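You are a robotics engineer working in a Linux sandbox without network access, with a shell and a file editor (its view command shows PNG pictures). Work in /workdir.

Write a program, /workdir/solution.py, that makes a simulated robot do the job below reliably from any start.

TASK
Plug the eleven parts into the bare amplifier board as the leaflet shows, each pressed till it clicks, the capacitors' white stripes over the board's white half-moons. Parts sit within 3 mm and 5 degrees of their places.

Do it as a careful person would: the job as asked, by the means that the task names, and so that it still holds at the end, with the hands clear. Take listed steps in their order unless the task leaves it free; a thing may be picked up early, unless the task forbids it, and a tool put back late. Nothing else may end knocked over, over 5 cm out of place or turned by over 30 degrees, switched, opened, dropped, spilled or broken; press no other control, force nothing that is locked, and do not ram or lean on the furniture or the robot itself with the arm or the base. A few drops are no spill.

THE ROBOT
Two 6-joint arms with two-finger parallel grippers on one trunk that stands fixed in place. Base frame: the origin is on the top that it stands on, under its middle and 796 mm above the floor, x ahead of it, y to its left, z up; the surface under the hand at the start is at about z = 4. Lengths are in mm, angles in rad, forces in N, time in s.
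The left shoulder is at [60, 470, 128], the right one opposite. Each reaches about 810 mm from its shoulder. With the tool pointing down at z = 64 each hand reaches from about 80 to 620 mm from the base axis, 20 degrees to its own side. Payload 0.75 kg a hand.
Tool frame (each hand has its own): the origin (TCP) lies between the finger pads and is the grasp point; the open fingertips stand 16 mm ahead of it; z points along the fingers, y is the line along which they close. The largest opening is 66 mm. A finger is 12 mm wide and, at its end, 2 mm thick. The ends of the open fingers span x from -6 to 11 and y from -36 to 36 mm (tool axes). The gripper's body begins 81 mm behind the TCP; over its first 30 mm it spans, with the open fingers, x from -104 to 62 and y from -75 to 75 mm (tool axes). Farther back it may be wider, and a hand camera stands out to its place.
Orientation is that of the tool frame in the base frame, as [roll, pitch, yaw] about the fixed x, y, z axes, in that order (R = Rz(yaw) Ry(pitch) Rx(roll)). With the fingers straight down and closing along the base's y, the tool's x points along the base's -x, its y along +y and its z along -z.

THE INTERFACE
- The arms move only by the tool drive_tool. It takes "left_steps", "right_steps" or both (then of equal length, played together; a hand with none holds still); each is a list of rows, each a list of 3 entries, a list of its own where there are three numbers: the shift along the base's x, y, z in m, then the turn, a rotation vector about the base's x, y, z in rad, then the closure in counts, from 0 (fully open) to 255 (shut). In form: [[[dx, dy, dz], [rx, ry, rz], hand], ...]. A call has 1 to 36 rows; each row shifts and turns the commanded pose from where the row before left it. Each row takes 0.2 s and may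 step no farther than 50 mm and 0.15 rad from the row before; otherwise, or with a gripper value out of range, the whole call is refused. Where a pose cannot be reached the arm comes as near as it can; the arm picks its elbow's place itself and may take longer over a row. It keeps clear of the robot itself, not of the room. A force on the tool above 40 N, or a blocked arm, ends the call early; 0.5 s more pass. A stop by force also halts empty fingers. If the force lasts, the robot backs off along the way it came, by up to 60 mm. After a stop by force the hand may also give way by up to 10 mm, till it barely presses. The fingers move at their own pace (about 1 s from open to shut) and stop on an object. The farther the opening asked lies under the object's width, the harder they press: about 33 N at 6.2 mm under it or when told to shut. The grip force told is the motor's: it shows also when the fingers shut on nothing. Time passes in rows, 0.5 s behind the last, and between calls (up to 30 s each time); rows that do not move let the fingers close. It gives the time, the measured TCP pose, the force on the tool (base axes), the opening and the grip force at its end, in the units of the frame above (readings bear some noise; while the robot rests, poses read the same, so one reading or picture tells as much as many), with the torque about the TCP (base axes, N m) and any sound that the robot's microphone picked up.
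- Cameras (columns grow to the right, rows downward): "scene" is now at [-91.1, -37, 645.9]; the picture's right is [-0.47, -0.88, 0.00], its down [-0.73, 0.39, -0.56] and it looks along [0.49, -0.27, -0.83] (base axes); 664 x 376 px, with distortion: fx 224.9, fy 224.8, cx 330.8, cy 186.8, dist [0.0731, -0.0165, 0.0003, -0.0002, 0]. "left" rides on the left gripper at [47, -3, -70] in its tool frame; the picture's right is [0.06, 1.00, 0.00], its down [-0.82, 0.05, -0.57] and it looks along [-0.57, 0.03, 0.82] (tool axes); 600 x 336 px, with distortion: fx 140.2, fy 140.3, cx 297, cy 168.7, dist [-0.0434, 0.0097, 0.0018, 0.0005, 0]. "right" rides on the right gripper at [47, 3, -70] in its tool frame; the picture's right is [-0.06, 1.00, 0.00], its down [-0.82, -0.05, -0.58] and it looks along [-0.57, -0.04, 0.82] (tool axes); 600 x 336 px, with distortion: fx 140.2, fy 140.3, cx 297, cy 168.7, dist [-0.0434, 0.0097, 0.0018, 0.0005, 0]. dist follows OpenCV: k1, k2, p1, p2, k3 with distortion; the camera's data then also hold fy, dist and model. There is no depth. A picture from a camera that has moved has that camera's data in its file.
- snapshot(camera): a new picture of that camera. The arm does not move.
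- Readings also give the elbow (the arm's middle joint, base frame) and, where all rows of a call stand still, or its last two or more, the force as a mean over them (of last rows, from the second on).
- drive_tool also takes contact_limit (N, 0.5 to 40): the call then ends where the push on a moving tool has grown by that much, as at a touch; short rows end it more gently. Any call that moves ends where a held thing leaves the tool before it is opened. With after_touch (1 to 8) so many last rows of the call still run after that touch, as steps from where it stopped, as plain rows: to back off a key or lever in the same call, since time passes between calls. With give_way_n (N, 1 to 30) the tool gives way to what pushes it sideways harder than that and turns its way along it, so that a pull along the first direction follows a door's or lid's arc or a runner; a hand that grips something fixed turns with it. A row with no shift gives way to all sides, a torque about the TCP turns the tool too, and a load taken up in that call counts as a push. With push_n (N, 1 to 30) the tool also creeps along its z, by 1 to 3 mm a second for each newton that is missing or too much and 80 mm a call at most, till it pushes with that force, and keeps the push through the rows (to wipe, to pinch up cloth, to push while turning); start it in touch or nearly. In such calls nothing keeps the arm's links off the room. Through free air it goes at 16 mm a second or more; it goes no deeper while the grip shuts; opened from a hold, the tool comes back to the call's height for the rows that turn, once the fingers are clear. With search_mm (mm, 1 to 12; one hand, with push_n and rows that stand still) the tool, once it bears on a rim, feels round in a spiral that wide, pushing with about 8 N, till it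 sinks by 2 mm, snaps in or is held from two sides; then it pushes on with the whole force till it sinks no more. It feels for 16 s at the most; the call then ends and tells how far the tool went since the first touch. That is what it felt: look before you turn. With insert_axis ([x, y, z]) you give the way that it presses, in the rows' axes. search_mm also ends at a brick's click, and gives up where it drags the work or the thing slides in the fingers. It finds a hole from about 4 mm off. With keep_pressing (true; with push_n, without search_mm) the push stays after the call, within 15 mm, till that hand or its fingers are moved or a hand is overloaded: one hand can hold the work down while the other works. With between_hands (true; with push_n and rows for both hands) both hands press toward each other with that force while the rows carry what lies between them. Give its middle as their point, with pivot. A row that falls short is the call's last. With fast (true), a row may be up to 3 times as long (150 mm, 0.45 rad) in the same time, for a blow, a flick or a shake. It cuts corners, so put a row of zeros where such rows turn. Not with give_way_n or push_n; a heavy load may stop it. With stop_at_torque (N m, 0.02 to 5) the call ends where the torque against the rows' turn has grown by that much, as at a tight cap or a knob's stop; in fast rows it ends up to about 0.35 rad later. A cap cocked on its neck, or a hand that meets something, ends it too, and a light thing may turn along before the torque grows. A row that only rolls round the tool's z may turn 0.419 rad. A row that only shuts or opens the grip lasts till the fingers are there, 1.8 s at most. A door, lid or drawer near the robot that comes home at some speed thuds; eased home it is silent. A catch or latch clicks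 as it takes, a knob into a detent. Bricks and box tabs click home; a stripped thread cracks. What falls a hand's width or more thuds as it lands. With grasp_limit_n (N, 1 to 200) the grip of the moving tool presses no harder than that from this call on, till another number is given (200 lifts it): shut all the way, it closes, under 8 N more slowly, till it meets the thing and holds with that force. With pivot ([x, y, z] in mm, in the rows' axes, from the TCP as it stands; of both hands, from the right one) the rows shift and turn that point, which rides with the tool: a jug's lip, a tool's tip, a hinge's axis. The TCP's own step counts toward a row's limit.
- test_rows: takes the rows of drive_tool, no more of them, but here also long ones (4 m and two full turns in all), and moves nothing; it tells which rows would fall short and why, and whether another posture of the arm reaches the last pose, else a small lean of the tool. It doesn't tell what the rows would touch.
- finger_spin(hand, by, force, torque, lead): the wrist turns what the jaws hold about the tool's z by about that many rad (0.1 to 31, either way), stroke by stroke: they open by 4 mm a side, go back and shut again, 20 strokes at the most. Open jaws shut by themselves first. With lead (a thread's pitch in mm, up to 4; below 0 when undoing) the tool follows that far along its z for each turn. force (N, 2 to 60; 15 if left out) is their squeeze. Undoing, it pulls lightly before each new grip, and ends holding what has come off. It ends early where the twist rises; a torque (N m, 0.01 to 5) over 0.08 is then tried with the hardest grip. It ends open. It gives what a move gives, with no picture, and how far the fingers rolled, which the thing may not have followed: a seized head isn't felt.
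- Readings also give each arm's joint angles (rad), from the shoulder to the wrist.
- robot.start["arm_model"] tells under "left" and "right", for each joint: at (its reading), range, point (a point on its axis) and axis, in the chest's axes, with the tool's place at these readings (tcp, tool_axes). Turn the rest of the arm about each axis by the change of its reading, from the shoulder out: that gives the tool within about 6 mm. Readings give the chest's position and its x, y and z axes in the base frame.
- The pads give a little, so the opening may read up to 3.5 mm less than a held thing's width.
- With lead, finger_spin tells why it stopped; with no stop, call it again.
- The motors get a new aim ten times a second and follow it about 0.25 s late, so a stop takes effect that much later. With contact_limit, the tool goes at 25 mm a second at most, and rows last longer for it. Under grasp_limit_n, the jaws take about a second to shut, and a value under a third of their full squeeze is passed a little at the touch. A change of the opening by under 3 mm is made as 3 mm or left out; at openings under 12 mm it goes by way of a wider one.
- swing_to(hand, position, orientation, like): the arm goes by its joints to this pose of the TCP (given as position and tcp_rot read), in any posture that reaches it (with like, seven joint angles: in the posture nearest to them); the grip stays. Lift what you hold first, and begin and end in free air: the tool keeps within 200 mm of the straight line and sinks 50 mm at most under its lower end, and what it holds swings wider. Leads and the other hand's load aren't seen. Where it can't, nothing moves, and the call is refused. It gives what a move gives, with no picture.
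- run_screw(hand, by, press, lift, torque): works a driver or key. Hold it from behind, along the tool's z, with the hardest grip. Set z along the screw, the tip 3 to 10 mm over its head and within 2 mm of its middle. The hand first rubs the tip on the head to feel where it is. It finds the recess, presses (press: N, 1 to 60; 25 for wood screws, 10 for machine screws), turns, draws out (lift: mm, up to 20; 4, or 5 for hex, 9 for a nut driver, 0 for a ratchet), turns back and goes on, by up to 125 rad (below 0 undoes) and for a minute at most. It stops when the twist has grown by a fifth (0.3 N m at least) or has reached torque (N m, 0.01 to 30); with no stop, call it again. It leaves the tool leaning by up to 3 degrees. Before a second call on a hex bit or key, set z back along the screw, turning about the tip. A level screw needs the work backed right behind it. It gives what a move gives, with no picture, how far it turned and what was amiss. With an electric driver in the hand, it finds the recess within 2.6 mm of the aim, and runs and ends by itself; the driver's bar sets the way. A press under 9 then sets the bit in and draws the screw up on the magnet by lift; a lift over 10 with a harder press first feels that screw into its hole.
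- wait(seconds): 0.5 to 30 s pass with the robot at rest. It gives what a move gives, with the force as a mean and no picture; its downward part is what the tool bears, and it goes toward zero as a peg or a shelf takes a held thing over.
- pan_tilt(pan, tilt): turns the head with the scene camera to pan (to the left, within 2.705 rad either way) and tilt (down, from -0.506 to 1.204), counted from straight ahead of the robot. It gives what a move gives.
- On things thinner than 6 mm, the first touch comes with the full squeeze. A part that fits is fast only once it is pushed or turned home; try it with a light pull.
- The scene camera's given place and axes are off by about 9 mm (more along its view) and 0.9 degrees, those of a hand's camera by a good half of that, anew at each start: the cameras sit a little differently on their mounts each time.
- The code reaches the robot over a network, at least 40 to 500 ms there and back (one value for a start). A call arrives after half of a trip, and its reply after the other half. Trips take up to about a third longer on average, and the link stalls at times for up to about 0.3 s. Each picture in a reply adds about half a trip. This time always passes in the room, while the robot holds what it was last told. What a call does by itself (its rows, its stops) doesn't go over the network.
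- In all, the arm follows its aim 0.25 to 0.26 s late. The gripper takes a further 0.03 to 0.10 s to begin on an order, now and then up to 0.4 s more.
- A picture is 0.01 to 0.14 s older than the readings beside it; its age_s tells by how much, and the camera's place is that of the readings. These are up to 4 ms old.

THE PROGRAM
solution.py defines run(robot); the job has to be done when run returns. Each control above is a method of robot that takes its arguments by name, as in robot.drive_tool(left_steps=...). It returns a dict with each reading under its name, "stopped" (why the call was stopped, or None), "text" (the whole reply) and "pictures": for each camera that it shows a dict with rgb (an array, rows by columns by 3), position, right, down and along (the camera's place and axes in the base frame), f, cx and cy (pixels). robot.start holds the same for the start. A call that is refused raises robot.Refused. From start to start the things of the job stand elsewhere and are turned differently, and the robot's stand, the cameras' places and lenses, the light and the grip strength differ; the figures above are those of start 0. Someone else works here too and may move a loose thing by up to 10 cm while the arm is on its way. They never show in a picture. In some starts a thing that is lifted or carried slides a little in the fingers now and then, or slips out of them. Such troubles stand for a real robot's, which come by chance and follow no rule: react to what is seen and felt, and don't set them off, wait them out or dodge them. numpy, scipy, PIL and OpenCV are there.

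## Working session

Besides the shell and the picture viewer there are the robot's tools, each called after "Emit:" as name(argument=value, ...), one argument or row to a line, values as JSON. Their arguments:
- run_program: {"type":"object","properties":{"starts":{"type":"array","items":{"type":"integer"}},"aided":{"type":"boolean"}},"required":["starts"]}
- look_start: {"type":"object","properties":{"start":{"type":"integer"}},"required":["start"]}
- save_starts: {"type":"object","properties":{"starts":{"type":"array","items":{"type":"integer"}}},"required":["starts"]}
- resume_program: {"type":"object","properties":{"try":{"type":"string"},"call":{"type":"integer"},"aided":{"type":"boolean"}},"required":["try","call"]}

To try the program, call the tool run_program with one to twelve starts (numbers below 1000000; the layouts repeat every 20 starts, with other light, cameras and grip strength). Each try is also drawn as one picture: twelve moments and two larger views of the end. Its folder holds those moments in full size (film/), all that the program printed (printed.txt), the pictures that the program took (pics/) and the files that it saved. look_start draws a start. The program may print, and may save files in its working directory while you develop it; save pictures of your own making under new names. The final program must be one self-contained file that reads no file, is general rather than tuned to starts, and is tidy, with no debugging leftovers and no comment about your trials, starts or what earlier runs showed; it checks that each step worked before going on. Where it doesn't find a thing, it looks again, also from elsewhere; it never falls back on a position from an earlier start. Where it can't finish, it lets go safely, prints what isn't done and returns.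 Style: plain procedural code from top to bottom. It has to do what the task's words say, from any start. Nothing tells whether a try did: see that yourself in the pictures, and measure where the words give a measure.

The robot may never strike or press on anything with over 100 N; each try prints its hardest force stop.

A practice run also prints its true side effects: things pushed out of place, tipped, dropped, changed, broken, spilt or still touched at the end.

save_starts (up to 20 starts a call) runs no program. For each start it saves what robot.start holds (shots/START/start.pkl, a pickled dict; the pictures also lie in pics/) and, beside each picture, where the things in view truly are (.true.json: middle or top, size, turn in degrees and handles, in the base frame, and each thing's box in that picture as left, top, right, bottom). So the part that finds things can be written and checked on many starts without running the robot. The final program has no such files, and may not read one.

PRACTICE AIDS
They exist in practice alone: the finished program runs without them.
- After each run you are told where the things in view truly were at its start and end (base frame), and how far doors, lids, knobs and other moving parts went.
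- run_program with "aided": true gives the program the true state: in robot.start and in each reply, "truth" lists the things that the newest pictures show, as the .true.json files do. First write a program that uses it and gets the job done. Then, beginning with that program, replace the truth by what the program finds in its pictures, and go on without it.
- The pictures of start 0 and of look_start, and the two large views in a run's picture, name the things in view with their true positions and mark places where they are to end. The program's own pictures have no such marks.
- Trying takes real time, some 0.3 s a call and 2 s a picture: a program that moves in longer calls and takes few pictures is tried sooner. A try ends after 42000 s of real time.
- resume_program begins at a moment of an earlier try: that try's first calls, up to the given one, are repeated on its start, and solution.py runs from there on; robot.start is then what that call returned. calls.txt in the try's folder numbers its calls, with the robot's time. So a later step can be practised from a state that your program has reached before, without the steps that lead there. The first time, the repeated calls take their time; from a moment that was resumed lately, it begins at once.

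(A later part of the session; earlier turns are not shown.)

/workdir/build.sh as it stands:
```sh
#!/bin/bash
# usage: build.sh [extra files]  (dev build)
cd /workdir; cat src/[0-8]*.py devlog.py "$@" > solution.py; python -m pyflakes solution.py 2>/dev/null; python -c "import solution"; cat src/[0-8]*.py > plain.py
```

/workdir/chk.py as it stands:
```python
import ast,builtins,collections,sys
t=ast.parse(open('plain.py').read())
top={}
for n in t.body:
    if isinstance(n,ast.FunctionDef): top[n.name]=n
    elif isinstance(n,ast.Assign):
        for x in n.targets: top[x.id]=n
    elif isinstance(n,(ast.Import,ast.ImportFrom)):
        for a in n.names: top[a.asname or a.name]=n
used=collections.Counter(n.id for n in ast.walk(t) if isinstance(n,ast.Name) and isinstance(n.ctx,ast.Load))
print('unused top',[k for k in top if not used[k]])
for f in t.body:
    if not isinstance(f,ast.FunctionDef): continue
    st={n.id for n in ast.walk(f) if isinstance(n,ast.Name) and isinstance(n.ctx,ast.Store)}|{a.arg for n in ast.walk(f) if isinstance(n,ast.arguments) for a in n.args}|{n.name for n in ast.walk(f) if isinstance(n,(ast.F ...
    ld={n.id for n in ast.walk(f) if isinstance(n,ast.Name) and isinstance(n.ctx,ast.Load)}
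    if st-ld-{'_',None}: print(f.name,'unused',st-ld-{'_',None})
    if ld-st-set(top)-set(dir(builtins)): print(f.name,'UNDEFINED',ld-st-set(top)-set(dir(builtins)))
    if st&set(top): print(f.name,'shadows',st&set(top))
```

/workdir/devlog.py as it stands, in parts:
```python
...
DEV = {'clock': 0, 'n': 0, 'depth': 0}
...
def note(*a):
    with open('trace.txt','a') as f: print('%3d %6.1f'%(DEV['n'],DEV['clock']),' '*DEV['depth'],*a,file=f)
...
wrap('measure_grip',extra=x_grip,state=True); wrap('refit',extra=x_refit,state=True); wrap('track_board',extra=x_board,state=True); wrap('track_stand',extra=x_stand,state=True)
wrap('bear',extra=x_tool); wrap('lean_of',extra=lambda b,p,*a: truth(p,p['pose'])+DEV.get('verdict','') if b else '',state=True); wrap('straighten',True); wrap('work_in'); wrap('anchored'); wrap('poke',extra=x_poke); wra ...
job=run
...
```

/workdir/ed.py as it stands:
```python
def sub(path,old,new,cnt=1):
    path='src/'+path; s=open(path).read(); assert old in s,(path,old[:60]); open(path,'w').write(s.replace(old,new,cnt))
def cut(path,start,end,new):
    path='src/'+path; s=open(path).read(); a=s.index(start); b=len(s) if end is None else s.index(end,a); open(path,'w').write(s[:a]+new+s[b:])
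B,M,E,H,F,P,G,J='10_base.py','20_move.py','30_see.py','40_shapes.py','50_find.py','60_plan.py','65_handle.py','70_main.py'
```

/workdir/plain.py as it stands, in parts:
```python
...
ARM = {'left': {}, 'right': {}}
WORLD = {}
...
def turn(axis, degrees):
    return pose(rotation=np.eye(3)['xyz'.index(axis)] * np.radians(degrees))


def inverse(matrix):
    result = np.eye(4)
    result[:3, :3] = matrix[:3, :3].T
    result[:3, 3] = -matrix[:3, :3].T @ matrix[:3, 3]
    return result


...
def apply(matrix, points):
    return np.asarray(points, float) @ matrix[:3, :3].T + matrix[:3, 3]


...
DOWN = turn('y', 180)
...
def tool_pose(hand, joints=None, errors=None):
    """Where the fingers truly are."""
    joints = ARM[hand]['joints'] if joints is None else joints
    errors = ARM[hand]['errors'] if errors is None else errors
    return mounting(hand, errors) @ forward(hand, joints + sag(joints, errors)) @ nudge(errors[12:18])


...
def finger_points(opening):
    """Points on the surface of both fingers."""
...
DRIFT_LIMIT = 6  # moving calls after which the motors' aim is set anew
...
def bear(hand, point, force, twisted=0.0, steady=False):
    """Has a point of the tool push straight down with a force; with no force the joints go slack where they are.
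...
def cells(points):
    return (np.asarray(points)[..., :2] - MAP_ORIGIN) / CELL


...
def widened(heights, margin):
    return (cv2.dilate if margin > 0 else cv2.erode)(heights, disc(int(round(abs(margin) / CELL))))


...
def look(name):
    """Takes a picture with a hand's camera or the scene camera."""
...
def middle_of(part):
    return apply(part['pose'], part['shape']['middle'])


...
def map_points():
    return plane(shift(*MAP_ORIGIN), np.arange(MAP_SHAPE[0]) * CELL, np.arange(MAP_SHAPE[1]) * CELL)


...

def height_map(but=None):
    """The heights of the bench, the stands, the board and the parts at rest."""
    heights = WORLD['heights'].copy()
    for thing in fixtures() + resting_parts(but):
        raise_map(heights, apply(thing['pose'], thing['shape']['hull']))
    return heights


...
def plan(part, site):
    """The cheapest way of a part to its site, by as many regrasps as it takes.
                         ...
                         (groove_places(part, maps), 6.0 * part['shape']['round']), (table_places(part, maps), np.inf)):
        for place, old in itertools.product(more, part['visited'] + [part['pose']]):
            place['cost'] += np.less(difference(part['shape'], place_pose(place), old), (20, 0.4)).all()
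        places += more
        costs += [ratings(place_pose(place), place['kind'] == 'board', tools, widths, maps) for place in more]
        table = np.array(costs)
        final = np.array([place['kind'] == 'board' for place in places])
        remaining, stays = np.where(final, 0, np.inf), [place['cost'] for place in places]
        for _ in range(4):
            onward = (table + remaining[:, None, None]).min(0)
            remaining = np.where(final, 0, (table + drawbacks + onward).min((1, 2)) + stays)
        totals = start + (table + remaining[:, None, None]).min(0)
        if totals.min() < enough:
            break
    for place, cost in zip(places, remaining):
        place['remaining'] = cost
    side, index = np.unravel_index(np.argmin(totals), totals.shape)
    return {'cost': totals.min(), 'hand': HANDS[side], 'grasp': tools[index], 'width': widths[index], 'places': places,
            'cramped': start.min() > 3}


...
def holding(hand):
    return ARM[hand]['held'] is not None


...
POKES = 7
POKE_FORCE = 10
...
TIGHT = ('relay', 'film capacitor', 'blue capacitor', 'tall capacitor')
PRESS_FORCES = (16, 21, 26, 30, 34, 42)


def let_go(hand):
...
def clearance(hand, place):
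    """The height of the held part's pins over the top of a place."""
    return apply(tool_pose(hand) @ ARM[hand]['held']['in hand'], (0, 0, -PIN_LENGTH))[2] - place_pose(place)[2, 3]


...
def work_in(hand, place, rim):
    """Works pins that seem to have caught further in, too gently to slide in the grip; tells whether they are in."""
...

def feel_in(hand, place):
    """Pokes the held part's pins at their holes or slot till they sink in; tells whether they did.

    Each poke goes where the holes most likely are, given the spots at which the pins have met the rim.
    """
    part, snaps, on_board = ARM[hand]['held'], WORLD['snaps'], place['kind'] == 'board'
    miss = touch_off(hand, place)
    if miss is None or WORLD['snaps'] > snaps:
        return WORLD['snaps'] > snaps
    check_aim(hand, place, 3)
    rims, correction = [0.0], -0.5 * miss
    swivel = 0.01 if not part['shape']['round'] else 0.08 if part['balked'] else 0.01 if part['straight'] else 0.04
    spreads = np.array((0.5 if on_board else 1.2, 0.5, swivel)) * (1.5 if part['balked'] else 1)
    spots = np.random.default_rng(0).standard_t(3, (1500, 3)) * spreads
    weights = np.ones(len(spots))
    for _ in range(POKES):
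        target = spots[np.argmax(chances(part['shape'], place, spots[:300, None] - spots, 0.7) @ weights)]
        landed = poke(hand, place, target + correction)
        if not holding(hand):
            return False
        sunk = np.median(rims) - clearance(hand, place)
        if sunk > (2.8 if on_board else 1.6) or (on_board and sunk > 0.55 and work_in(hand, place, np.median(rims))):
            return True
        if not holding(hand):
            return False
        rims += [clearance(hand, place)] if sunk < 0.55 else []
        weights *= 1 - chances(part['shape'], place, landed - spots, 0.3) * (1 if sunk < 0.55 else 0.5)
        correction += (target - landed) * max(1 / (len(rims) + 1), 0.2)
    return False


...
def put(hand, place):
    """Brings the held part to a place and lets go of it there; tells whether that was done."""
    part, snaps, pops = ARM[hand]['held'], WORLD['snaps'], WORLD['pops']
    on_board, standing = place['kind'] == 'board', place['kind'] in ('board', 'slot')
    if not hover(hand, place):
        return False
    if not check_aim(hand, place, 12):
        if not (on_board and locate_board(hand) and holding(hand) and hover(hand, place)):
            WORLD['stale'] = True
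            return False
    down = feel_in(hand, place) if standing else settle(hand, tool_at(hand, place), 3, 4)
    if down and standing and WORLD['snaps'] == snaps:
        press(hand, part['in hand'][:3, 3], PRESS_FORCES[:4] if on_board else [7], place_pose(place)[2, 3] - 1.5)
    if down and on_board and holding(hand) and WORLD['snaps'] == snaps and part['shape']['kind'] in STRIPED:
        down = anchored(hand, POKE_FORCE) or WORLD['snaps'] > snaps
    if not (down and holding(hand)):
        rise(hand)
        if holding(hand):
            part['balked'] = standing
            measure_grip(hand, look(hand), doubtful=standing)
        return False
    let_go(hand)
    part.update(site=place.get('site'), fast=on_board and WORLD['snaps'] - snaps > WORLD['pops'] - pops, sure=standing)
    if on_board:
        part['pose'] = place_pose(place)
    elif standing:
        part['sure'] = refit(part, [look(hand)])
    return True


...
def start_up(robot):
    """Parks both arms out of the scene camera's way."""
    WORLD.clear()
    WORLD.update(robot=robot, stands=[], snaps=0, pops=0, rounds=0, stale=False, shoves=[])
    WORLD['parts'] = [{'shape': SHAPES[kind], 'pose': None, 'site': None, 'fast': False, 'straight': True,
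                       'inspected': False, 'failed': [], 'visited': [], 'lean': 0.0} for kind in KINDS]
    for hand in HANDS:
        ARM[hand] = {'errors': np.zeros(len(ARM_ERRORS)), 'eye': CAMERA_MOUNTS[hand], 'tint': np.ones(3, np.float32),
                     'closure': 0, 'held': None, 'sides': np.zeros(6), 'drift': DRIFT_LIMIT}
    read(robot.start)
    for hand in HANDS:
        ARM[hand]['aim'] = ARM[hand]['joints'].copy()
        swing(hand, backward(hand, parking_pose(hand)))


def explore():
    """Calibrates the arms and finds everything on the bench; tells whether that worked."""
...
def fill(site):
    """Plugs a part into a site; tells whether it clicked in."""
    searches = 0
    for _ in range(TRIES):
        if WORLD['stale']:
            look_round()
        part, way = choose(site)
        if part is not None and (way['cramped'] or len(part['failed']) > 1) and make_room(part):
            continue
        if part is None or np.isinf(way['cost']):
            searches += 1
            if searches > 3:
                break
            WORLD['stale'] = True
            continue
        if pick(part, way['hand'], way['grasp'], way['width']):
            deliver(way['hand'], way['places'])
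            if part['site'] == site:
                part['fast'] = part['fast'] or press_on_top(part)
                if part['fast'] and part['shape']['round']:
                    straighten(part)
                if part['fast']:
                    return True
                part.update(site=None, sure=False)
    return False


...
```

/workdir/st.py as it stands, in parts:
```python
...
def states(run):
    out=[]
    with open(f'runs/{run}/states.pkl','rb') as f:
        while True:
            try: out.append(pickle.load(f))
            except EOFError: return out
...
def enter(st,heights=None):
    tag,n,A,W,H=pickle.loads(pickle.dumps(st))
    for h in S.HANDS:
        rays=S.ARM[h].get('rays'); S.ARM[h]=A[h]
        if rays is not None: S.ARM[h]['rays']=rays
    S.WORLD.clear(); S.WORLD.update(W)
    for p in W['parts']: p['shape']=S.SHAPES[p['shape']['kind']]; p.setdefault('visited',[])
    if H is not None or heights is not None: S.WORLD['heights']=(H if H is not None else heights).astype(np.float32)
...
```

```bash
cd /workdir; cp -r src src_019; cat > p20.py <<'EOF'
from ed import *
sub(F,'''def height_map(but=None):''','''def trim_clutter(point):
    """Takes 3 mm off the margin of the clutter round a point."""
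    near = np.linalg.norm((map_points() - point)[..., :2], axis=-1) < 55
    WORLD['heights'] = np.where(near, widened(WORLD['heights'], -3), WORLD['heights'])


def height_map(but=None):''')
EOF
python p20.py; ./build.sh; cat > v6.py <<'EOF'
from st import *
R='019_start192'
ss=states(R); fills=[s for s in ss if s[0]=='fill']
print([(s[0],s[1]) for s in ss if 394<=s[1] and s[0] in('fill','look_round','inspect')])
for s in [s for s in fills if s[1]>=540]:
    enter(s)
    part=[p for p in S.WORLD['parts'] if p['shape']['kind']=='transformer'][0]
    if part['pose'] is None: print(s[1],'none'); continue
    print(s[1],S.middle_of(part),part['pose'][2,:3])
    ims=[]
    for k in range(5):
        w=S.plan(part,8); T=part['pose']@w['grasp']; print(k,w['cost'],w['cramped'],w['hand'],w['width'],T[:3,2],T[:3,1])
        H=S.height_map(part); im=cv2.applyColorMap(np.clip(H*4,0,255).astype(np.uint8),cv2.COLORMAP_JET)[...,::-1].copy()
        for p in S.cells(S.apply(part['pose'],part['shape']['hull'])): cv2.circle(im,(int(p[1]),int(p[0])),0,(255,255,255))
        if np.isfinite(w['cost']):
            for p in S.cells(S.apply(T,S.finger_points(w['width']+6)[:36])): cv2.circle(im,(int(p[1]),int(p[0])),0,(255,0,255))
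        ims.append(cv2.resize(im[210:330,510:630][::-1,::-1],None,fx=2.5,fy=2.5,interpolation=cv2.INTER_NEAREST))
        S.trim_clutter(S.middle_of(part))
    break
a=np.hstack([cv2.imread(f'runs/{R}/pics/{n}_left.png')[...,::-1] for n in (396,400)])
im=np.hstack(ims[:4]); cv2.imwrite('v1.png',np.vstack([im,a])[...,::-1])
EOF
python v6.py
```

```text
[('inspect', 394), ('look_round', 404), ('look_round', 438), ('look_round', 481), ('look_round', 516), ('fill', 551), ('fill', 594), ('fill', 638), ('look_round', 638), ('look_round', 672), ('look_round', 707)]
551 [391.27 195.64  16.07] [-1.    0.01 -0.06]
0 inf True left 30.0 [1.   0.   0.06] [ 0.   -1.    0.01]
1 inf True left 30.0 [1.   0.   0.06] [ 0.   -1.    0.01]
2 inf True left 30.0 [1.   0.   0.06] [ 0.   -1.    0.01]
3 6.30338200558793 True left 30.0 [ 0.32 -0.01 -0.95] [-0.    1.   -0.01]
4 4.106079608181925 False left 30.0 [ 0.06 -0.01 -1.  ] [ 0.   -1.    0.01]
```

View /workdir/v1.png

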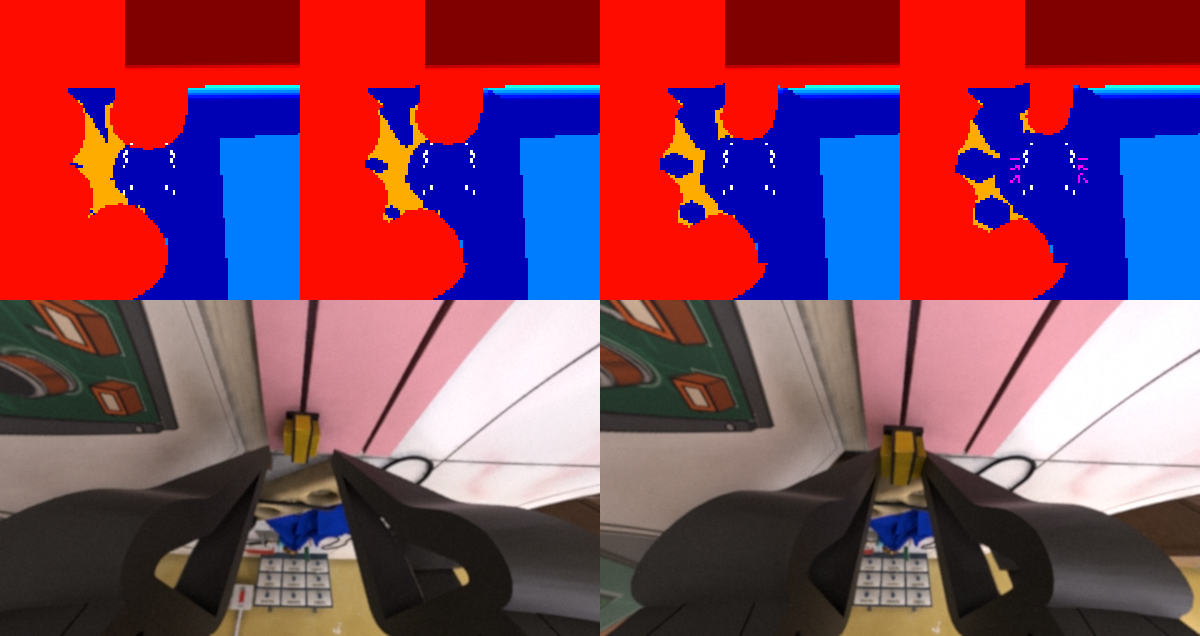

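```bash
cd /workdir; cat > p21.py <<'EOF'
from ed import *
sub(J,'''        if part is None or np.isinf(way['cost']):
''','''        for _ in range(4):
            if part is not None and way['cramped'] and np.isinf(way['cost']):
                trim_clutter(middle_of(part))
                way = plan(part, site)
        if part is None or np.isinf(way['cost']):
''')
sub(G,'''def feel_in(hand, place):''','''def wind_in(hand, place, level):
    """Turns the held part widely to and fro on its pins till they sink under a level; tells whether they did."""
    part, turned = ARM[hand]['held'], 0
    for angle in (9, 9, -9, -9, -9, -9, 9, 9):
        bear(hand, part['in hand'][:3, 3], POKE_FORCE, angle, steady=True)
        turned += angle
        if not holding(hand):
            return False
        if clearance(hand, place) < level:
            part['in hand'] = part['in hand'] @ turn('z', -turned)
            return True
    return False


def centre(hand):
    """Turns the held part against the stop of its pins in their holes, till it slips in the grip, and half way back."""
    part = ARM[hand]['held']
    placed = tool_pose(hand) @ part['in hand']
    ARM[hand]['touch'] = tool_pose(hand)
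    for angle in (8, 8, 8, -CHOKE_PLAY):
        if holding(hand):
            bear(hand, part['in hand'][:3, 3], 4, angle, steady=True)
    part['in hand'] = inverse(tool_pose(hand)) @ placed


def feel_in(hand, place):''')
sub(G,'''    Each poke goes where the holes most likely are, given the spots at which the pins have met the rim.
    """''','''    Each poke goes where the holes most likely are, given the spots at which the pins have met the rim. The choke may
    have turned in the fingers, which no picture shows, so it is also wound in.
    """''')
sub(G,'''    weights = np.ones(len(spots))
    for _ in range(POKES):''','''    weights, depth = np.ones(len(spots)), 2.8 if on_board else 1.6
    for number in range(POKES):''')
sub(G,'''        sunk = np.median(rims) - clearance(hand, place)
        if sunk > (2.8 if on_board else 1.6) or (on_board and sunk > 0.55 and work_in(hand, place, np.median(rims))):
            return True
        if not holding(hand):
''','''        rim = np.median(rims)
        sunk = rim - clearance(hand, place)
        if sunk > depth or (on_board and sunk > 0.55 and work_in(hand, place, rim)):
            return True
        if part['shape']['kind'] == 'choke' and (sunk > 0.55 or number > 1) and holding(hand):
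            if wind_in(hand, place, rim - depth):
                return True
        if not holding(hand):
''')
sub(G,'''    if down and standing and WORLD['snaps'] == snaps:
''','''    if down and on_board and holding(hand) and part['shape']['kind'] == 'choke':
        centre(hand)
    if down and standing and holding(hand) and WORLD['snaps'] == snaps:
''')
sub(G,'''PRESS_FORCES = (16, 21, 26, 30, 34, 42)
''','''PRESS_FORCES = (16, 21, 26, 30, 34, 42)
CHOKE_PLAY = 9  # degrees by which its pins let it turn to each side
''')
sub(J,"""'closure': 0, 'held': None, 'sides': np.zeros(6), 'drift': DRIFT_LIMIT}""","""'closure': 0, 'held': None, 'sides': np.zeros(6), 'drift': DRIFT_LIMIT, 'touch': DOWN}""")
EOF
python p21.py; sed -i "s/wrap('work_in');/wrap('work_in'); wrap('wind_in',True); wrap('centre',True,extra=lambda b,h: truth(ARM[h]['held'],tool_pose(h)@ARM[h]['held']['in hand']) if b and ARM[h]['held'] else '');/" devlog.py
cat > exp10.py <<'EOF'


_put=put
def put(hand,place):
    part=ARM[hand]['held']
    if place['kind']=='board' and not DEV.get('inj'):
        k=int(WORLD['robot'].start['left_position'][0]*10)%6
        DEV['inj']=(12,-12,16,-16,21,-21)[k]; note('INJECT',DEV['inj'])
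        part['in hand']=part['in hand']@turn('z',DEV['inj'])
    return _put(hand,place)
def job(robot):
    start_up(robot); explore(); fill(5); look('right')
EOF
./build.sh exp10.py; awk 'length>120' src/*.py; python chk.py
```

```text
unused top ['run']
```

```bash
cd /workdir; python - <<'EOF'
from ed import *
sub(J,""", 'drift': DRIFT_LIMIT, 'touch': DOWN}""",""", 'drift': DRIFT_LIMIT}""")
EOF
./build.sh exp10.py
```

```text
(no output)
```

Emit:
run_program(
  starts=[164,179,170,163,176,161,165,169,168,162],
  aided=true,
)

```text
start 164: the program ran to its end; ended at 764 s after 348 calls; force stops 0; side effects: none; picture: runs/021_start164/film.png
truly, at the start (base frame, mm): bare amplifier board in its holder middle [357.0, -105.0, 16.0], turned -90.0 degrees; yellow transformer middle [274.0, 27.0, 12.0], turned -105.0 degrees; tall black striped capacitor middle [389.0, -260.0, 29.0], turned 90.0 degrees; tall black striped capacitor middle [387.0, 45.0, 29.0], turned -90.0 degrees; upright cooling block middle [390.0, -360.0, 27.0], turned -90.0 degrees; copper choke coil middle [390.0, -310.0, 23.0], turned -90.0 degrees; red film capacitor middle [332.0, 5.0, 10.0], turned -103.0 degrees; short blue striped capacitor middle [385.0, 11.0, 10.0], turned -101.0 degrees; orange speaker relay middle [327.0, 145.0, 22.0], turned -90.0 degrees; orange speaker relay middle [329.0, -284.0, 22.0], turned -90.0 degrees; green terminal block middle [286.0, 71.0, 10.0], turned 95.0 degrees; green terminal block middle [330.0, -336.0, 21.0], turned -90.0 degrees; pink slotted parts stand middle [357.0, 95.0, 10.0], turned -90.0 degrees; amplifier leaflet middle [513.0, -37.0, 147.0], turned -90.0 degrees; red test probe middle [269.0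, -64.0, 6.0], turned 87.0 degrees; black test probe middle [233.0, -49.0, 6.0], turned 91.0 degrees
truly, at the end (base frame, mm): bare amplifier board in its holder middle [357.0, -105.0, 16.0], turned -90.0 degrees; yellow transformer middle [274.0, 27.0, 12.0], turned -105.0 degrees; tall black striped capacitor middle [389.0, -260.0, 29.0], turned 90.0 degrees; tall black striped capacitor middle [386.0, 43.0, 29.0], turned -90.0 degrees; upright cooling block middle [390.0, -360.0, 27.0], turned -90.0 degrees; copper choke coil middle [357.0, -47.0, 32.0], turned 91.0 degrees; red film capacitor middle [332.0, 5.0, 10.0], turned -102.0 degrees; short blue striped capacitor middle [385.0, 10.0, 10.0], turned -100.0 degrees; orange speaker relay middle [326.0, 143.0, 22.0], turned -90.0 degrees; orange speaker relay middle [330.0, -284.0, 22.0], turned -90.0 degrees; green terminal block middle [286.0, 71.0, 10.0], turned 95.0 degrees; green terminal block middle [330.0, -336.0, 21.0], turned -90.0 degrees; red test probe middle [269.0, -64.0, 6.0], turned 87.0 degrees; black test probe middle [233.0, -49.0, 6.0], turned 91.0 degrees; amplifier leaflet middle [513.0, -37.0, 147.0], turned -90.0 degrees; pink slotted parts stand middle [356.0, 93.0, 10.0], turned -90.0 degrees
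truly, parts that move: multimeter range dial turns from -120 (shut) to 80 (open) degrees: 0 at the start, 0 to 0 on the way, 0 at the end; multimeter needle turns from -3 (shut) to 96 (open) degrees: -0 at the start, -0 to -0 on the way, -0 at the end
fast 1 763

start 179: the program ran to its end; ended at 272 s after 124 calls; force stops 0; side effects: none; picture: runs/021_start179/film.png
truly, at the start (base frame, mm): bare amplifier board in its holder middle [357.0, -105.0, 16.0], turned -90.0 degrees; yellow transformer middle [387.0, 145.0, 25.0], turned -90.0 degrees; tall black striped capacitor middle [378.0, -248.0, 29.0], turned 90.0 degrees; tall black striped capacitor middle [387.0, 45.0, 29.0], turned -90.0 degrees; upright cooling block middle [378.0, -348.0, 27.0], turned -90.0 degrees; copper choke coil middle [378.0, -298.0, 23.0], turned -90.0 degrees; red film capacitor middle [327.0, 95.0, 23.0], turned -90.0 degrees; short blue striped capacitor middle [358.0, 5.0, 11.0], turned -10.0 degrees; orange speaker relay middle [327.0, 145.0, 22.0], turned -90.0 degrees; orange speaker relay middle [318.0, -272.0, 22.0], turned -90.0 degrees; green terminal block middle [281.0, 29.0, 6.0], turned -80.0 degrees; green terminal block middle [318.0, -324.0, 21.0], turned -90.0 degrees; pink slotted parts stand middle [357.0, 95.0, 10.0], turned -90.0 degrees; amplifier leaflet middle [513.0, -37.0, 147.0], turned -90.0 degrees; white slotted parts stand middle [348.0, -298.0, 10.0], turned -90.0 degrees; red test probe middle [269.0, -64.0, 6.0], turned 87.0 degrees
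truly, at the end (base frame, mm): bare amplifier board in its holder middle [357.0, -105.0, 16.0], turned -90.0 degrees; yellow transformer middle [387.0, 145.0, 25.0], turned -90.0 degrees; tall black striped capacitor middle [378.0, -248.0, 29.0], turned 90.0 degrees; tall black striped capacitor middle [387.0, 45.0, 29.0], turned -90.0 degrees; upright cooling block middle [378.0, -348.0, 27.0], turned -90.0 degrees; copper choke coil middle [357.0, -47.0, 32.0], turned -89.0 degrees; red film capacitor middle [327.0, 95.0, 23.0], turned -90.0 degrees; short blue striped capacitor middle [358.0, 5.0, 11.0], turned -11.0 degrees; orange speaker relay middle [327.0, 145.0, 22.0], turned -90.0 degrees; orange speaker relay middle [318.0, -272.0, 22.0], turned -90.0 degrees; green terminal block middle [281.0, 29.0, 6.0], turned -80.0 degrees; green terminal block middle [318.0, -324.0, 21.0], turned -90.0 degrees; red test probe middle [269.0, -64.0, 6.0], turned 87.0 degrees; black test probe middle [233.0, -49.0, 6.0], turned 91.0 degrees; amplifier leaflet middle [513.0, -37.0, 147.0], turned -90.0 degrees; pink slotted parts stand middle [357.0, 95.0, 10.0], turned -90.0 degrees
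truly, parts that move: multimeter range dial turns from -120 (shut) to 80 (open) degrees: 0 at the start, 0 to 0 on the way, 0 at the end
fast 1 270

start 170: the program ran to its end; ended at 1473 s after 681 calls; force stops 1, the hardest at 42 N; side effects: none; picture: runs/021_start170/film.png
truly, at the start (base frame, mm): bare amplifier board in its holder middle [357.0, -105.0, 16.0], turned -90.0 degrees; yellow transformer middle [387.0, 145.0, 25.0], turned -90.0 degrees; tall black striped capacitor middle [387.0, -255.0, 29.0], turned 90.0 degrees; tall black striped capacitor middle [387.0, 45.0, 29.0], turned -90.0 degrees; upright cooling block middle [387.0, -355.0, 27.0], turned -90.0 degrees; copper choke coil middle [387.0, -305.0, 23.0], turned -90.0 degrees; red film capacitor middle [281.0, 89.0, 9.0], turned -113.0 degrees; short blue striped capacitor middle [420.0, 12.0, 11.0], turned -3.0 degrees; orange speaker relay middle [327.0, 145.0, 22.0], turned -90.0 degrees; orange speaker relay middle [327.0, -279.0, 22.0], turned -90.0 degrees; green terminal block middle [327.0, 45.0, 21.0], turned -90.0 degrees; green terminal block middle [327.0, -331.0, 21.0], turned -90.0 degrees; pink slotted parts stand middle [357.0, 95.0, 10.0], turned -90.0 degrees; solder spool middle [471.0, -295.0, 26.0], turned -65.0 degrees; amplifier leaflet middle [513.0, -37.0, 147.0], turned -90.0 degrees; white slotted parts stand middle [357.0, -305.0, 10.0], turned -90.0 degrees
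truly, at the end (base frame, mm): bare amplifier board in its holder middle [357.0, -105.0, 16.0], turned -90.0 degrees; yellow transformer middle [387.0, 147.0, 25.0], turned -90.0 degrees; tall black striped capacitor middle [386.0, -255.0, 29.0], turned 91.0 degrees; tall black striped capacitor middle [387.0, 47.0, 29.0], turned -90.0 degrees; upright cooling block middle [387.0, -355.0, 27.0], turned -89.0 degrees; copper choke coil middle [357.0, -47.0, 32.0], turned -90.0 degrees; red film capacitor middle [281.0, 89.0, 9.0], turned -113.0 degrees; short blue striped capacitor middle [420.0, 12.0, 11.0], turned -3.0 degrees; orange speaker relay middle [327.0, 147.0, 22.0], turned -90.0 degrees; orange speaker relay middle [326.0, -279.0, 22.0], turned -89.0 degrees; green terminal block middle [327.0, 47.0, 21.0], turned -90.0 degrees; green terminal block middle [326.0, -331.0, 21.0], turned -89.0 degrees; red test probe middle [269.0, -64.0, 6.0], turned 87.0 degrees; black test probe middle [233.0, -49.0, 6.0], turned 91.0 degrees; amplifier leaflet middle [513.0, -37.0, 147.0], turned -90.0 degrees; pink slotted parts stand middle [357.0, 97.0, 10.0], turned -90.0 degrees
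truly, parts that move: multimeter range dial turns from -120 (shut) to 80 (open) degrees: 0 at the start, 0 to 0 on the way, 0 at the end; multimeter needle turns from -3 (shut) to 96 (open) degrees: -0 at the start, -0 to -0 on the way, -0 at the end
fast 1 1472

start 163: the program ran to its end; ended at 256 s after 117 calls; force stops 0; side effects: none; picture: runs/021_start163/film.png
truly, at the start (base frame, mm): bare amplifier board in its holder middle [357.0, -205.0, 16.0], turned -90.0 degrees; yellow transformer middle [387.0, 45.0, 25.0], turned -90.0 degrees; tall black striped capacitor middle [380.0, -350.0, 29.0], turned 89.0 degrees; tall black striped capacitor middle [387.0, -55.0, 29.0], turned -90.0 degrees; upright cooling block middle [379.0, -450.0, 27.0], turned -91.0 degrees; copper choke coil middle [379.0, -400.0, 23.0], turned -91.0 degrees; red film capacitor middle [269.0, 32.0, 13.0], turned -99.0 degrees; short blue striped capacitor middle [239.0, -8.0, 7.0], turned 82.0 degrees; orange speaker relay middle [327.0, 45.0, 22.0], turned -90.0 degrees; orange speaker relay middle [320.0, -373.0, 22.0], turned -91.0 degrees; green terminal block middle [327.0, -55.0, 21.0], turned -90.0 degrees; green terminal block middle [319.0, -425.0, 21.0], turned -91.0 degrees; teal soldering iron middle [419.0, 400.0, 19.0], turned 0.0 degrees; multimeter range dial middle [363.0, -553.0, 42.0], turned to 0.0 degrees (shut -120.0, open 80.0); white slotted parts stand middle [349.0, -400.0, 10.0], turned -91.0 degrees; solder spool middle [471.0, -395.0, 26.0], turned -65.0 degrees
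truly, at the end (base frame, mm): bare amplifier board in its holder middle [357.0, -205.0, 16.0], turned -90.0 degrees; yellow transformer middle [387.0, 45.0, 25.0], turned -90.0 degrees; tall black striped capacitor middle [380.0, -350.0, 29.0], turned 89.0 degrees; tall black striped capacitor middle [387.0, -55.0, 29.0], turned -90.0 degrees; upright cooling block middle [379.0, -450.0, 27.0], turned -91.0 degrees; copper choke coil middle [357.0, -147.0, 32.0], turned -92.0 degrees; red film capacitor middle [269.0, 32.0, 13.0], turned -99.0 degrees; short blue striped capacitor middle [239.0, -8.0, 7.0], turned 82.0 degrees; orange speaker relay middle [327.0, 45.0, 22.0], turned -90.0 degrees; orange speaker relay middle [320.0, -373.0, 22.0], turned -91.0 degrees; green terminal block middle [327.0, -55.0, 21.0], turned -90.0 degrees; green terminal block middle [319.0, -425.0, 21.0], turned -91.0 degrees; red test probe middle [269.0, -164.0, 6.0], turned 87.0 degrees; black test probe middle [233.0, -149.0, 6.0], turned 91.0 degrees; amplifier leaflet middle [513.0, -137.0, 147.0], turned -90.0 degrees; pink slotted parts stand middle [357.0, -5.0, 10.0], turned -90.0 degrees
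truly, parts that move: multimeter range dial turns from -120 (shut) to 80 (open) degrees: 0 at the start, 0 to 0 on the way, 0 at the end
fast 1 254

start 176: the program ran to its end; ended at 221 s after 105 calls; force stops 0; side effects: none; picture: runs/021_start176/film.png
truly, at the start (base frame, mm): bare amplifier board in its holder middle [357.0, -105.0, 16.0], turned -90.0 degrees; yellow transformer middle [387.0, 145.0, 25.0], turned -90.0 degrees; tall black striped capacitor middle [387.0, -255.0, 29.0], turned 90.0 degrees; tall black striped capacitor middle [387.0, 45.0, 29.0], turned -90.0 degrees; upright cooling block middle [387.0, -355.0, 27.0], turned -90.0 degrees; copper choke coil middle [387.0, -305.0, 23.0], turned -90.0 degrees; red film capacitor middle [271.0, 39.0, 13.0], turned -102.0 degrees; short blue striped capacitor middle [355.0, 12.0, 11.0], turned 4.0 degrees; orange speaker relay middle [327.0, 145.0, 22.0], turned -90.0 degrees; orange speaker relay middle [327.0, -279.0, 22.0], turned -90.0 degrees; green terminal block middle [327.0, 45.0, 21.0], turned -90.0 degrees; green terminal block middle [327.0, -331.0, 21.0], turned -90.0 degrees; pink slotted parts stand middle [357.0, 95.0, 10.0], turned -90.0 degrees; red test probe middle [269.0, -64.0, 6.0], turned 87.0 degrees; black test probe middle [233.0, -49.0, 6.0], turned 91.0 degrees; amplifier leaflet middle [513.0, -37.0, 147.0], turned -90.0 degrees
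truly, at the end (base frame, mm): bare amplifier board in its holder middle [357.0, -105.0, 16.0], turned -90.0 degrees; yellow transformer middle [387.0, 145.0, 25.0], turned -90.0 degrees; tall black striped capacitor middle [387.0, -255.0, 29.0], turned 90.0 degrees; tall black striped capacitor middle [387.0, 45.0, 29.0], turned -90.0 degrees; upright cooling block middle [387.0, -355.0, 27.0], turned -90.0 degrees; copper choke coil middle [357.0, -47.0, 32.0], turned -90.0 degrees; red film capacitor middle [271.0, 39.0, 13.0], turned -102.0 degrees; short blue striped capacitor middle [355.0, 12.0, 11.0], turned 4.0 degrees; orange speaker relay middle [327.0, 145.0, 22.0], turned -90.0 degrees; orange speaker relay middle [327.0, -279.0, 22.0], turned -90.0 degrees; green terminal block middle [327.0, 45.0, 21.0], turned -90.0 degrees; green terminal block middle [327.0, -331.0, 21.0], turned -90.0 degrees; red test probe middle [269.0, -64.0, 6.0], turned 87.0 degrees; black test probe middle [233.0, -49.0, 6.0], turned 91.0 degrees; amplifier leaflet middle [513.0, -37.0, 147.0], turned -90.0 degrees; pink slotted parts stand middle [357.0, 95.0, 10.0], turned -90.0 degrees
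truly, parts that move: multimeter range dial turns from -120 (shut) to 80 (open) degrees: 0 at the start, 0 to 0 on the way, 0 at the end
fast 1 220

start 161: the program ran to its end; ended at 249 s after 105 calls; force stops 0; side effects: none; picture: runs/021_start161/film.png
truly, at the start (base frame, mm): bare amplifier board in its holder middle [357.0, -105.0, 16.0], turned -90.0 degrees; yellow transformer middle [387.0, 145.0, 25.0], turned -90.0 degrees; tall black striped capacitor middle [386.0, -257.0, 29.0], turned 87.0 degrees; tall black striped capacitor middle [387.0, 45.0, 29.0], turned -90.0 degrees; upright cooling block middle [382.0, -357.0, 27.0], turned -93.0 degrees; copper choke coil middle [384.0, -307.0, 23.0], turned -93.0 degrees; red film capacitor middle [327.0, 95.0, 23.0], turned -90.0 degrees; short blue striped capacitor middle [295.0, 11.0, 11.0], turned 90.0 degrees; orange speaker relay middle [327.0, 145.0, 22.0], turned -90.0 degrees; orange speaker relay middle [325.0, -279.0, 22.0], turned -93.0 degrees; green terminal block middle [327.0, 45.0, 21.0], turned -90.0 degrees; green terminal block middle [323.0, -330.0, 21.0], turned -93.0 degrees; amplifier leaflet middle [513.0, -37.0, 147.0], turned -90.0 degrees; pink slotted parts stand middle [357.0, 95.0, 10.0], turned -90.0 degrees; white slotted parts stand middle [354.0, -306.0, 10.0], turned -93.0 degrees; solder spool middle [471.0, -295.0, 26.0], turned -65.0 degrees
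truly, at the end (base frame, mm): bare amplifier board in its holder middle [357.0, -105.0, 16.0], turned -90.0 degrees; yellow transformer middle [387.0, 145.0, 25.0], turned -90.0 degrees; tall black striped capacitor middle [386.0, -257.0, 29.0], turned 87.0 degrees; tall black striped capacitor middle [387.0, 45.0, 29.0], turned -90.0 degrees; upright cooling block middle [382.0, -357.0, 27.0], turned -93.0 degrees; copper choke coil middle [357.0, -47.0, 32.0], turned -90.0 degrees; red film capacitor middle [327.0, 95.0, 23.0], turned -90.0 degrees; short blue striped capacitor middle [295.0, 11.0, 11.0], turned 90.0 degrees; orange speaker relay middle [327.0, 145.0, 22.0], turned -90.0 degrees; orange speaker relay middle [325.0, -279.0, 22.0], turned -93.0 degrees; green terminal block middle [327.0, 45.0, 21.0], turned -90.0 degrees; green terminal block middle [323.0, -330.0, 21.0], turned -93.0 degrees; red test probe middle [269.0, -64.0, 6.0], turned 87.0 degrees; black test probe middle [233.0, -49.0, 6.0], turned 91.0 degrees; amplifier leaflet middle [513.0, -37.0, 147.0], turned -90.0 degrees; pink slotted parts stand middle [357.0, 95.0, 10.0], turned -90.0 degrees
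truly, parts that move: multimeter range dial turns from -120 (shut) to 80 (open) degrees: 0 at the start, 0 to 0 on the way, 0 at the end
fast 1 247

start 165: the program ran to its end; ended at 417 s after 183 calls; force stops 0; side effects: none; picture: runs/021_start165/film.png
truly, at the start (base frame, mm): bare amplifier board in its holder middle [357.0, -105.0, 16.0], turned -90.0 degrees; yellow transformer middle [387.0, 145.0, 25.0], turned -90.0 degrees; tall black striped capacitor middle [387.0, -255.0, 29.0], turned 90.0 degrees; tall black striped capacitor middle [245.0, 53.0, 9.0], turned 0.0 degrees; upright cooling block middle [387.0, -355.0, 27.0], turned -90.0 degrees; copper choke coil middle [387.0, -305.0, 23.0], turned -90.0 degrees; red film capacitor middle [327.0, 95.0, 23.0], turned -90.0 degrees; short blue striped capacitor middle [388.0, 11.0, 10.0], turned -97.0 degrees; orange speaker relay middle [327.0, 145.0, 22.0], turned -90.0 degrees; orange speaker relay middle [327.0, -279.0, 22.0], turned -90.0 degrees; green terminal block middle [327.0, 45.0, 21.0], turned -90.0 degrees; green terminal block middle [327.0, -331.0, 21.0], turned -90.0 degrees; pink slotted parts stand middle [357.0, 95.0, 10.0], turned -90.0 degrees; amplifier leaflet middle [513.0, -37.0, 147.0], turned -90.0 degrees; red test probe middle [269.0, -64.0, 6.0], turned 87.0 degrees; cream power strip middle [409.0, 253.0, 17.0], turned -147.0 degrees
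truly, at the end (base frame, mm): bare amplifier board in its holder middle [357.0, -105.0, 16.0], turned -90.0 degrees; yellow transformer middle [387.0, 145.0, 25.0], turned -90.0 degrees; tall black striped capacitor middle [387.0, -255.0, 29.0], turned 90.0 degrees; tall black striped capacitor middle [245.0, 53.0, 9.0], turned 0.0 degrees; upright cooling block middle [387.0, -355.0, 27.0], turned -90.0 degrees; copper choke coil middle [357.0, -47.0, 32.0], turned -87.0 degrees; red film capacitor middle [327.0, 95.0, 23.0], turned -90.0 degrees; short blue striped capacitor middle [388.0, 11.0, 10.0], turned -97.0 degrees; orange speaker relay middle [327.0, 145.0, 22.0], turned -90.0 degrees; orange speaker relay middle [327.0, -279.0, 22.0], turned -90.0 degrees; green terminal block middle [327.0, 45.0, 21.0], turned -90.0 degrees; green terminal block middle [327.0, -331.0, 21.0], turned -90.0 degrees; red test probe middle [269.0, -64.0, 6.0], turned 87.0 degrees; amplifier leaflet middle [513.0, -37.0, 147.0], turned -90.0 degrees; black test probe middle [233.0, -49.0, 6.0], turned 91.0 degrees; pink slotted parts stand middle [357.0, 95.0, 10.0], turned -90.0 degrees
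truly, parts that move: multimeter range dial turns from -120 (shut) to 80 (open) degrees: 0 at the start, 0 to 0 on the way, 0 at the end
fast 1 415

start 169: the program ran to its end; ended at 576 s after 287 calls; force stops 0; side effects: none; picture: runs/021_start169/film.png
truly, at the start (base frame, mm): bare amplifier board in its holder middle [357.0, -105.0, 16.0], turned -90.0 degrees; yellow transformer middle [387.0, 145.0, 25.0], turned -90.0 degrees; tall black striped capacitor middle [387.0, -255.0, 29.0], turned 90.0 degrees; tall black striped capacitor middle [387.0, 45.0, 29.0], turned -90.0 degrees; upright cooling block middle [387.0, -355.0, 27.0], turned -90.0 degrees; copper choke coil middle [387.0, -305.0, 23.0], turned -90.0 degrees; red film capacitor middle [327.0, 95.0, 23.0], turned -90.0 degrees; short blue striped capacitor middle [363.0, 10.0, 11.0], turned -7.0 degrees; orange speaker relay middle [272.0, 65.0, 8.0], turned -179.0 degrees; orange speaker relay middle [327.0, -279.0, 22.0], turned -90.0 degrees; green terminal block middle [283.0, 123.0, 9.0], turned -90.0 degrees; green terminal block middle [327.0, -331.0, 21.0], turned -90.0 degrees; pink slotted parts stand middle [357.0, 95.0, 10.0], turned -90.0 degrees; white slotted parts stand middle [357.0, -305.0, 10.0], turned -90.0 degrees; solder spool middle [471.0, -295.0, 26.0], turned -65.0 degrees; multimeter range dial middle [363.0, -453.0, 42.0], turned to 0.0 degrees (shut -120.0, open 80.0)
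truly, at the end (base frame, mm): bare amplifier board in its holder middle [357.0, -105.0, 16.0], turned -90.0 degrees; yellow transformer middle [387.0, 145.0, 25.0], turned -90.0 degrees; tall black striped capacitor middle [387.0, -255.0, 29.0], turned 90.0 degrees; tall black striped capacitor middle [387.0, 45.0, 29.0], turned -90.0 degrees; upright cooling block middle [387.0, -355.0, 27.0], turned -90.0 degrees; copper choke coil middle [357.0, -47.0, 32.0], turned -87.0 degrees; red film capacitor middle [327.0, 95.0, 23.0], turned -90.0 degrees; short blue striped capacitor middle [363.0, 10.0, 11.0], turned -7.0 degrees; orange speaker relay middle [272.0, 65.0, 8.0], turned -179.0 degrees; orange speaker relay middle [327.0, -279.0, 22.0], turned -90.0 degrees; green terminal block middle [283.0, 123.0, 9.0], turned -90.0 degrees; green terminal block middle [327.0, -331.0, 21.0], turned -90.0 degrees; red test probe middle [269.0, -64.0, 6.0], turned 87.0 degrees; black test probe middle [233.0, -49.0, 6.0], turned 91.0 degrees; amplifier leaflet middle [513.0, -37.0, 147.0], turned -90.0 degrees; pink slotted parts stand middle [357.0, 95.0, 10.0], turned -90.0 degrees
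truly, parts that move: multimeter range dial turns from -120 (shut) to 80 (open) degrees: 0 at the start, 0 to 0 on the way, 0 at the end; multimeter needle turns from -3 (shut) to 96 (open) degrees: -0 at the start, -0 to -0 on the way, -0 at the end
fast 1 575

start 168: the program ran to its end; ended at 240 s after 99 calls; force stops 0; side effects: none; picture: runs/021_start168/film.png
truly, at the start (base frame, mm): bare amplifier board in its holder middle [357.0, -205.0, 16.0], turned -90.0 degrees; yellow transformer middle [387.0, 45.0, 25.0], turned -90.0 degrees; tall black striped capacitor middle [386.0, -352.0, 29.0], turned 90.0 degrees; tall black striped capacitor middle [387.0, -55.0, 29.0], turned -90.0 degrees; upright cooling block middle [387.0, -452.0, 27.0], turned -90.0 degrees; copper choke coil middle [387.0, -402.0, 23.0], turned -90.0 degrees; red film capacitor middle [283.0, 55.0, 9.0], turned -92.0 degrees; short blue striped capacitor middle [239.0, 18.0, 7.0], turned 147.0 degrees; orange speaker relay middle [328.0, -19.0, 22.0], turned 90.0 degrees; orange speaker relay middle [326.0, -377.0, 22.0], turned -90.0 degrees; green terminal block middle [296.0, -89.0, 10.0], turned -18.0 degrees; green terminal block middle [327.0, -429.0, 21.0], turned -90.0 degrees; pink slotted parts stand middle [357.0, -5.0, 10.0], turned -90.0 degrees; black test probe middle [233.0, -149.0, 6.0], turned 91.0 degrees; red test probe middle [269.0, -164.0, 6.0], turned 87.0 degrees; amplifier leaflet middle [513.0, -137.0, 147.0], turned -90.0 degrees
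truly, at the end (base frame, mm): bare amplifier board in its holder middle [357.0, -205.0, 16.0], turned -90.0 degrees; yellow transformer middle [387.0, 45.0, 25.0], turned -90.0 degrees; tall black striped capacitor middle [386.0, -352.0, 29.0], turned 90.0 degrees; tall black striped capacitor middle [387.0, -55.0, 29.0], turned -90.0 degrees; upright cooling block middle [387.0, -452.0, 27.0], turned -90.0 degrees; copper choke coil middle [357.0, -147.0, 32.0], turned -90.0 degrees; red film capacitor middle [283.0, 55.0, 9.0], turned -92.0 degrees; short blue striped capacitor middle [239.0, 18.0, 7.0], turned 147.0 degrees; orange speaker relay middle [328.0, -19.0, 22.0], turned 90.0 degrees; orange speaker relay middle [326.0, -377.0, 22.0], turned -90.0 degrees; green terminal block middle [296.0, -89.0, 10.0], turned -18.0 degrees; green terminal block middle [327.0, -429.0, 21.0], turned -90.0 degrees; red test probe middle [269.0, -164.0, 6.0], turned 87.0 degrees; black test probe middle [233.0, -149.0, 6.0], turned 91.0 degrees; amplifier leaflet middle [513.0, -137.0, 147.0], turned -90.0 degrees; pink slotted parts stand middle [357.0, -5.0, 10.0], turned -90.0 degrees
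truly, parts that move: multimeter range dial turns from -120 (shut) to 80 (open) degrees: 0 at the start, 0 to 0 on the way, 0 at the end
fast 1 237

start 162: the program ran to its end; ended at 256 s after 121 calls; force stops 0; side effects: none; picture: runs/021_start162/film.png
truly, at the start (base frame, mm): bare amplifier board in its holder middle [357.0, -105.0, 16.0], turned -90.0 degrees; yellow transformer middle [387.0, 145.0, 25.0], turned -90.0 degrees; tall black striped capacitor middle [387.0, -255.0, 29.0], turned 90.0 degrees; tall black striped capacitor middle [282.0, 85.0, 12.0], turned -125.0 degrees; upright cooling block middle [387.0, -355.0, 27.0], turned -90.0 degrees; copper choke coil middle [387.0, -305.0, 23.0], turned -90.0 degrees; red film capacitor middle [327.0, 95.0, 23.0], turned -90.0 degrees; short blue striped capacitor middle [387.0, 95.0, 24.0], turned 90.0 degrees; orange speaker relay middle [327.0, 145.0, 22.0], turned -90.0 degrees; orange speaker relay middle [327.0, -279.0, 22.0], turned -90.0 degrees; green terminal block middle [327.0, 45.0, 21.0], turned -90.0 degrees; green terminal block middle [327.0, -331.0, 21.0], turned -90.0 degrees; pink slotted parts stand middle [357.0, 95.0, 10.0], turned -90.0 degrees; amplifier leaflet middle [513.0, -37.0, 147.0], turned -90.0 degrees; red test probe middle [269.0, -64.0, 6.0], turned 87.0 degrees; black test probe middle [233.0, -49.0, 6.0], turned 91.0 degrees
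truly, at the end (base frame, mm): bare amplifier board in its holder middle [357.0, -105.0, 16.0], turned -90.0 degrees; yellow transformer middle [387.0, 145.0, 25.0], turned -90.0 degrees; tall black striped capacitor middle [387.0, -255.0, 29.0], turned 90.0 degrees; tall black striped capacitor middle [282.0, 85.0, 12.0], turned -125.0 degrees; upright cooling block middle [387.0, -355.0, 27.0], turned -90.0 degrees; copper choke coil middle [357.0, -47.0, 32.0], turned 90.0 degrees; red film capacitor middle [327.0, 95.0, 23.0], turned -90.0 degrees; short blue striped capacitor middle [387.0, 95.0, 24.0], turned 90.0 degrees; orange speaker relay middle [327.0, 145.0, 22.0], turned -90.0 degrees; orange speaker relay middle [327.0, -279.0, 22.0], turned -90.0 degrees; green terminal block middle [327.0, 45.0, 21.0], turned -90.0 degrees; green terminal block middle [327.0, -331.0, 21.0], turned -90.0 degrees; red test probe middle [269.0, -64.0, 6.0], turned 87.0 degrees; black test probe middle [233.0, -49.0, 6.0], turned 91.0 degrees; amplifier leaflet middle [513.0, -37.0, 147.0], turned -90.0 degrees; pink slotted parts stand middle [357.0, 95.0, 10.0], turned -90.0 degrees
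truly, parts that move: multimeter range dial turns from -120 (shut) to 80 (open) degrees: 0 at the start, 0 to 0 on the way, 0 at the end
fast 1 254
```

```bash
cd /workdir; for s in 164 179 170 163 176 161 165 169 168 162; do echo == $s; grep -E "INJECT|centre|wind_in|poke|> put|set_aside|> pick|snap|press_on_top|stopp" runs/021_start$s/trace.txt | awk '/INJECT/{printf "INJ%s ",$4;next} /> put/{printf "\n%s put %s:",$1,substr($6,1,5);next} /poke/{match($0,/ z [-0-9.]+/); printf " %s",substr($0,RSTART+3,RLENGTH-3);next} /< wind_in/{printf "(w%s)",substr($6,1,1);next} /< centre/{match($0,/\(-?[0-9]+\)/);printf " C%s",substr($0,RSTART,RLENGTH);next} /snap/{printf " SNAP";next} /> set_aside/{printf " ASIDE";next} /> press_on/{printf " TOP";next} /> pick/{printf "\n pick ";next} /stopp/{printf " STOP"}'; echo; done
```

```text
== 164

 pick INJ-21 
83 put board: 6.1 6.0 5.7 5.9(wF) 5.8(wF) 5.6(wF) 5.6(wF) 5.5(wF)
146 put board: 5.2 6.2 6.2 5.9(wF) 5.7(wF) 5.6(wF) 5.4(wF) 5.4(wF)
209 put board: STOP 21.6
 pick 
265 put groov:
 pick 
289 put slotT: 7.4 6.2 0.5
 pick 
316 put board: 5.2 5.4(wF) 5.5 4.6 SNAP(wT) C(91)
== 179

 pick INJ16 
83 put board: 6.0 6.0 6.0 5.9(wT) C(-90) TOP SNAP
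== 170

 pick INJ-16 
83 put board: 7.2 6.2 6.2 6.3(wF) 6.2(wF) 5.8(wF) 5.7(wF) 5.7(wF)
147 put board: 5.9 5.0(wF) 4.9(wF) 4.8(wF) 4.6(wF) 4.4(wF) 4.4(wF) 4.3(wF)
233 put board: 4.3 6.2 6.0 6.0(wF) 5.3(wF) 4.4(wT) C(134) TOP STOP
 pick 
326 put board: 6.4 5.9 5.9 5.8(wF) 5.6(wF) 5.5(wF) 5.3(wF) 5.2(wF)
389 put board: 4.9 6.2 6.0 6.2(wF) 5.9(wF) 5.7(wF) 5.4(wF) 4.9(wF)
453 put board: 4.9 5.6 5.6 5.5(wF) 5.6(wF) 5.4(wF) 5.3(wF) 5.3(wF)
516 put board: 4.7 6.3 6.2 6.2(wF) 6.2(wF) 5.2(wF) 5.0(wF) 4.8(wF) ASIDE
 pick 
606 put groov:
 pick 
637 put slotT: 5.4 0.2
 pick 
660 put board: 5.7 4.9(wT) C(-90) SNAP
== 163

 pick INJ-12 
81 put board: 6.1 4.9(wT) C(-91) TOP SNAP
== 176

 pick INJ-12 
83 put board: 5.9 5.1(wT) C(-90) SNAP
== 161

 pick INJ12 
83 put board: 5.9 5.7 5.0 SNAP(wT) C(-90)
== 165

 pick INJ21 
83 put board: 5.8 5.9 6.0 5.9(wF) 5.8(wF) 5.5(wF) 5.3(wF) 5.2(wF)
147 put board: 5.0 5.0(wT) C(-90) TOP SNAP
== 169

 pick INJ-21 
83 put board: 6.2 5.5 5.6 5.4(wF) 5.4(wF) 5.2(wF) 5.1(wF) 4.9(wF)
147 put board: 5.1 5.7 5.6 5.6(wF) 5.6(wF) 5.3(wF) 5.3(wF) 5.3(wF)
210 put board: 5.1 6.2 6.0 5.9(wF) 5.9(wF) 5.7(wF) 5.4(wT) C(-90) TOP SNAP
== 168

 pick INJ12 
77 put board: 5.9 4.9(wT) C(-90) SNAP
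== 162

 pick INJ-16 
83 put board: 6.2 6.3 6.2 6.2(wF) 5.5(wT) C(90) SNAP
```

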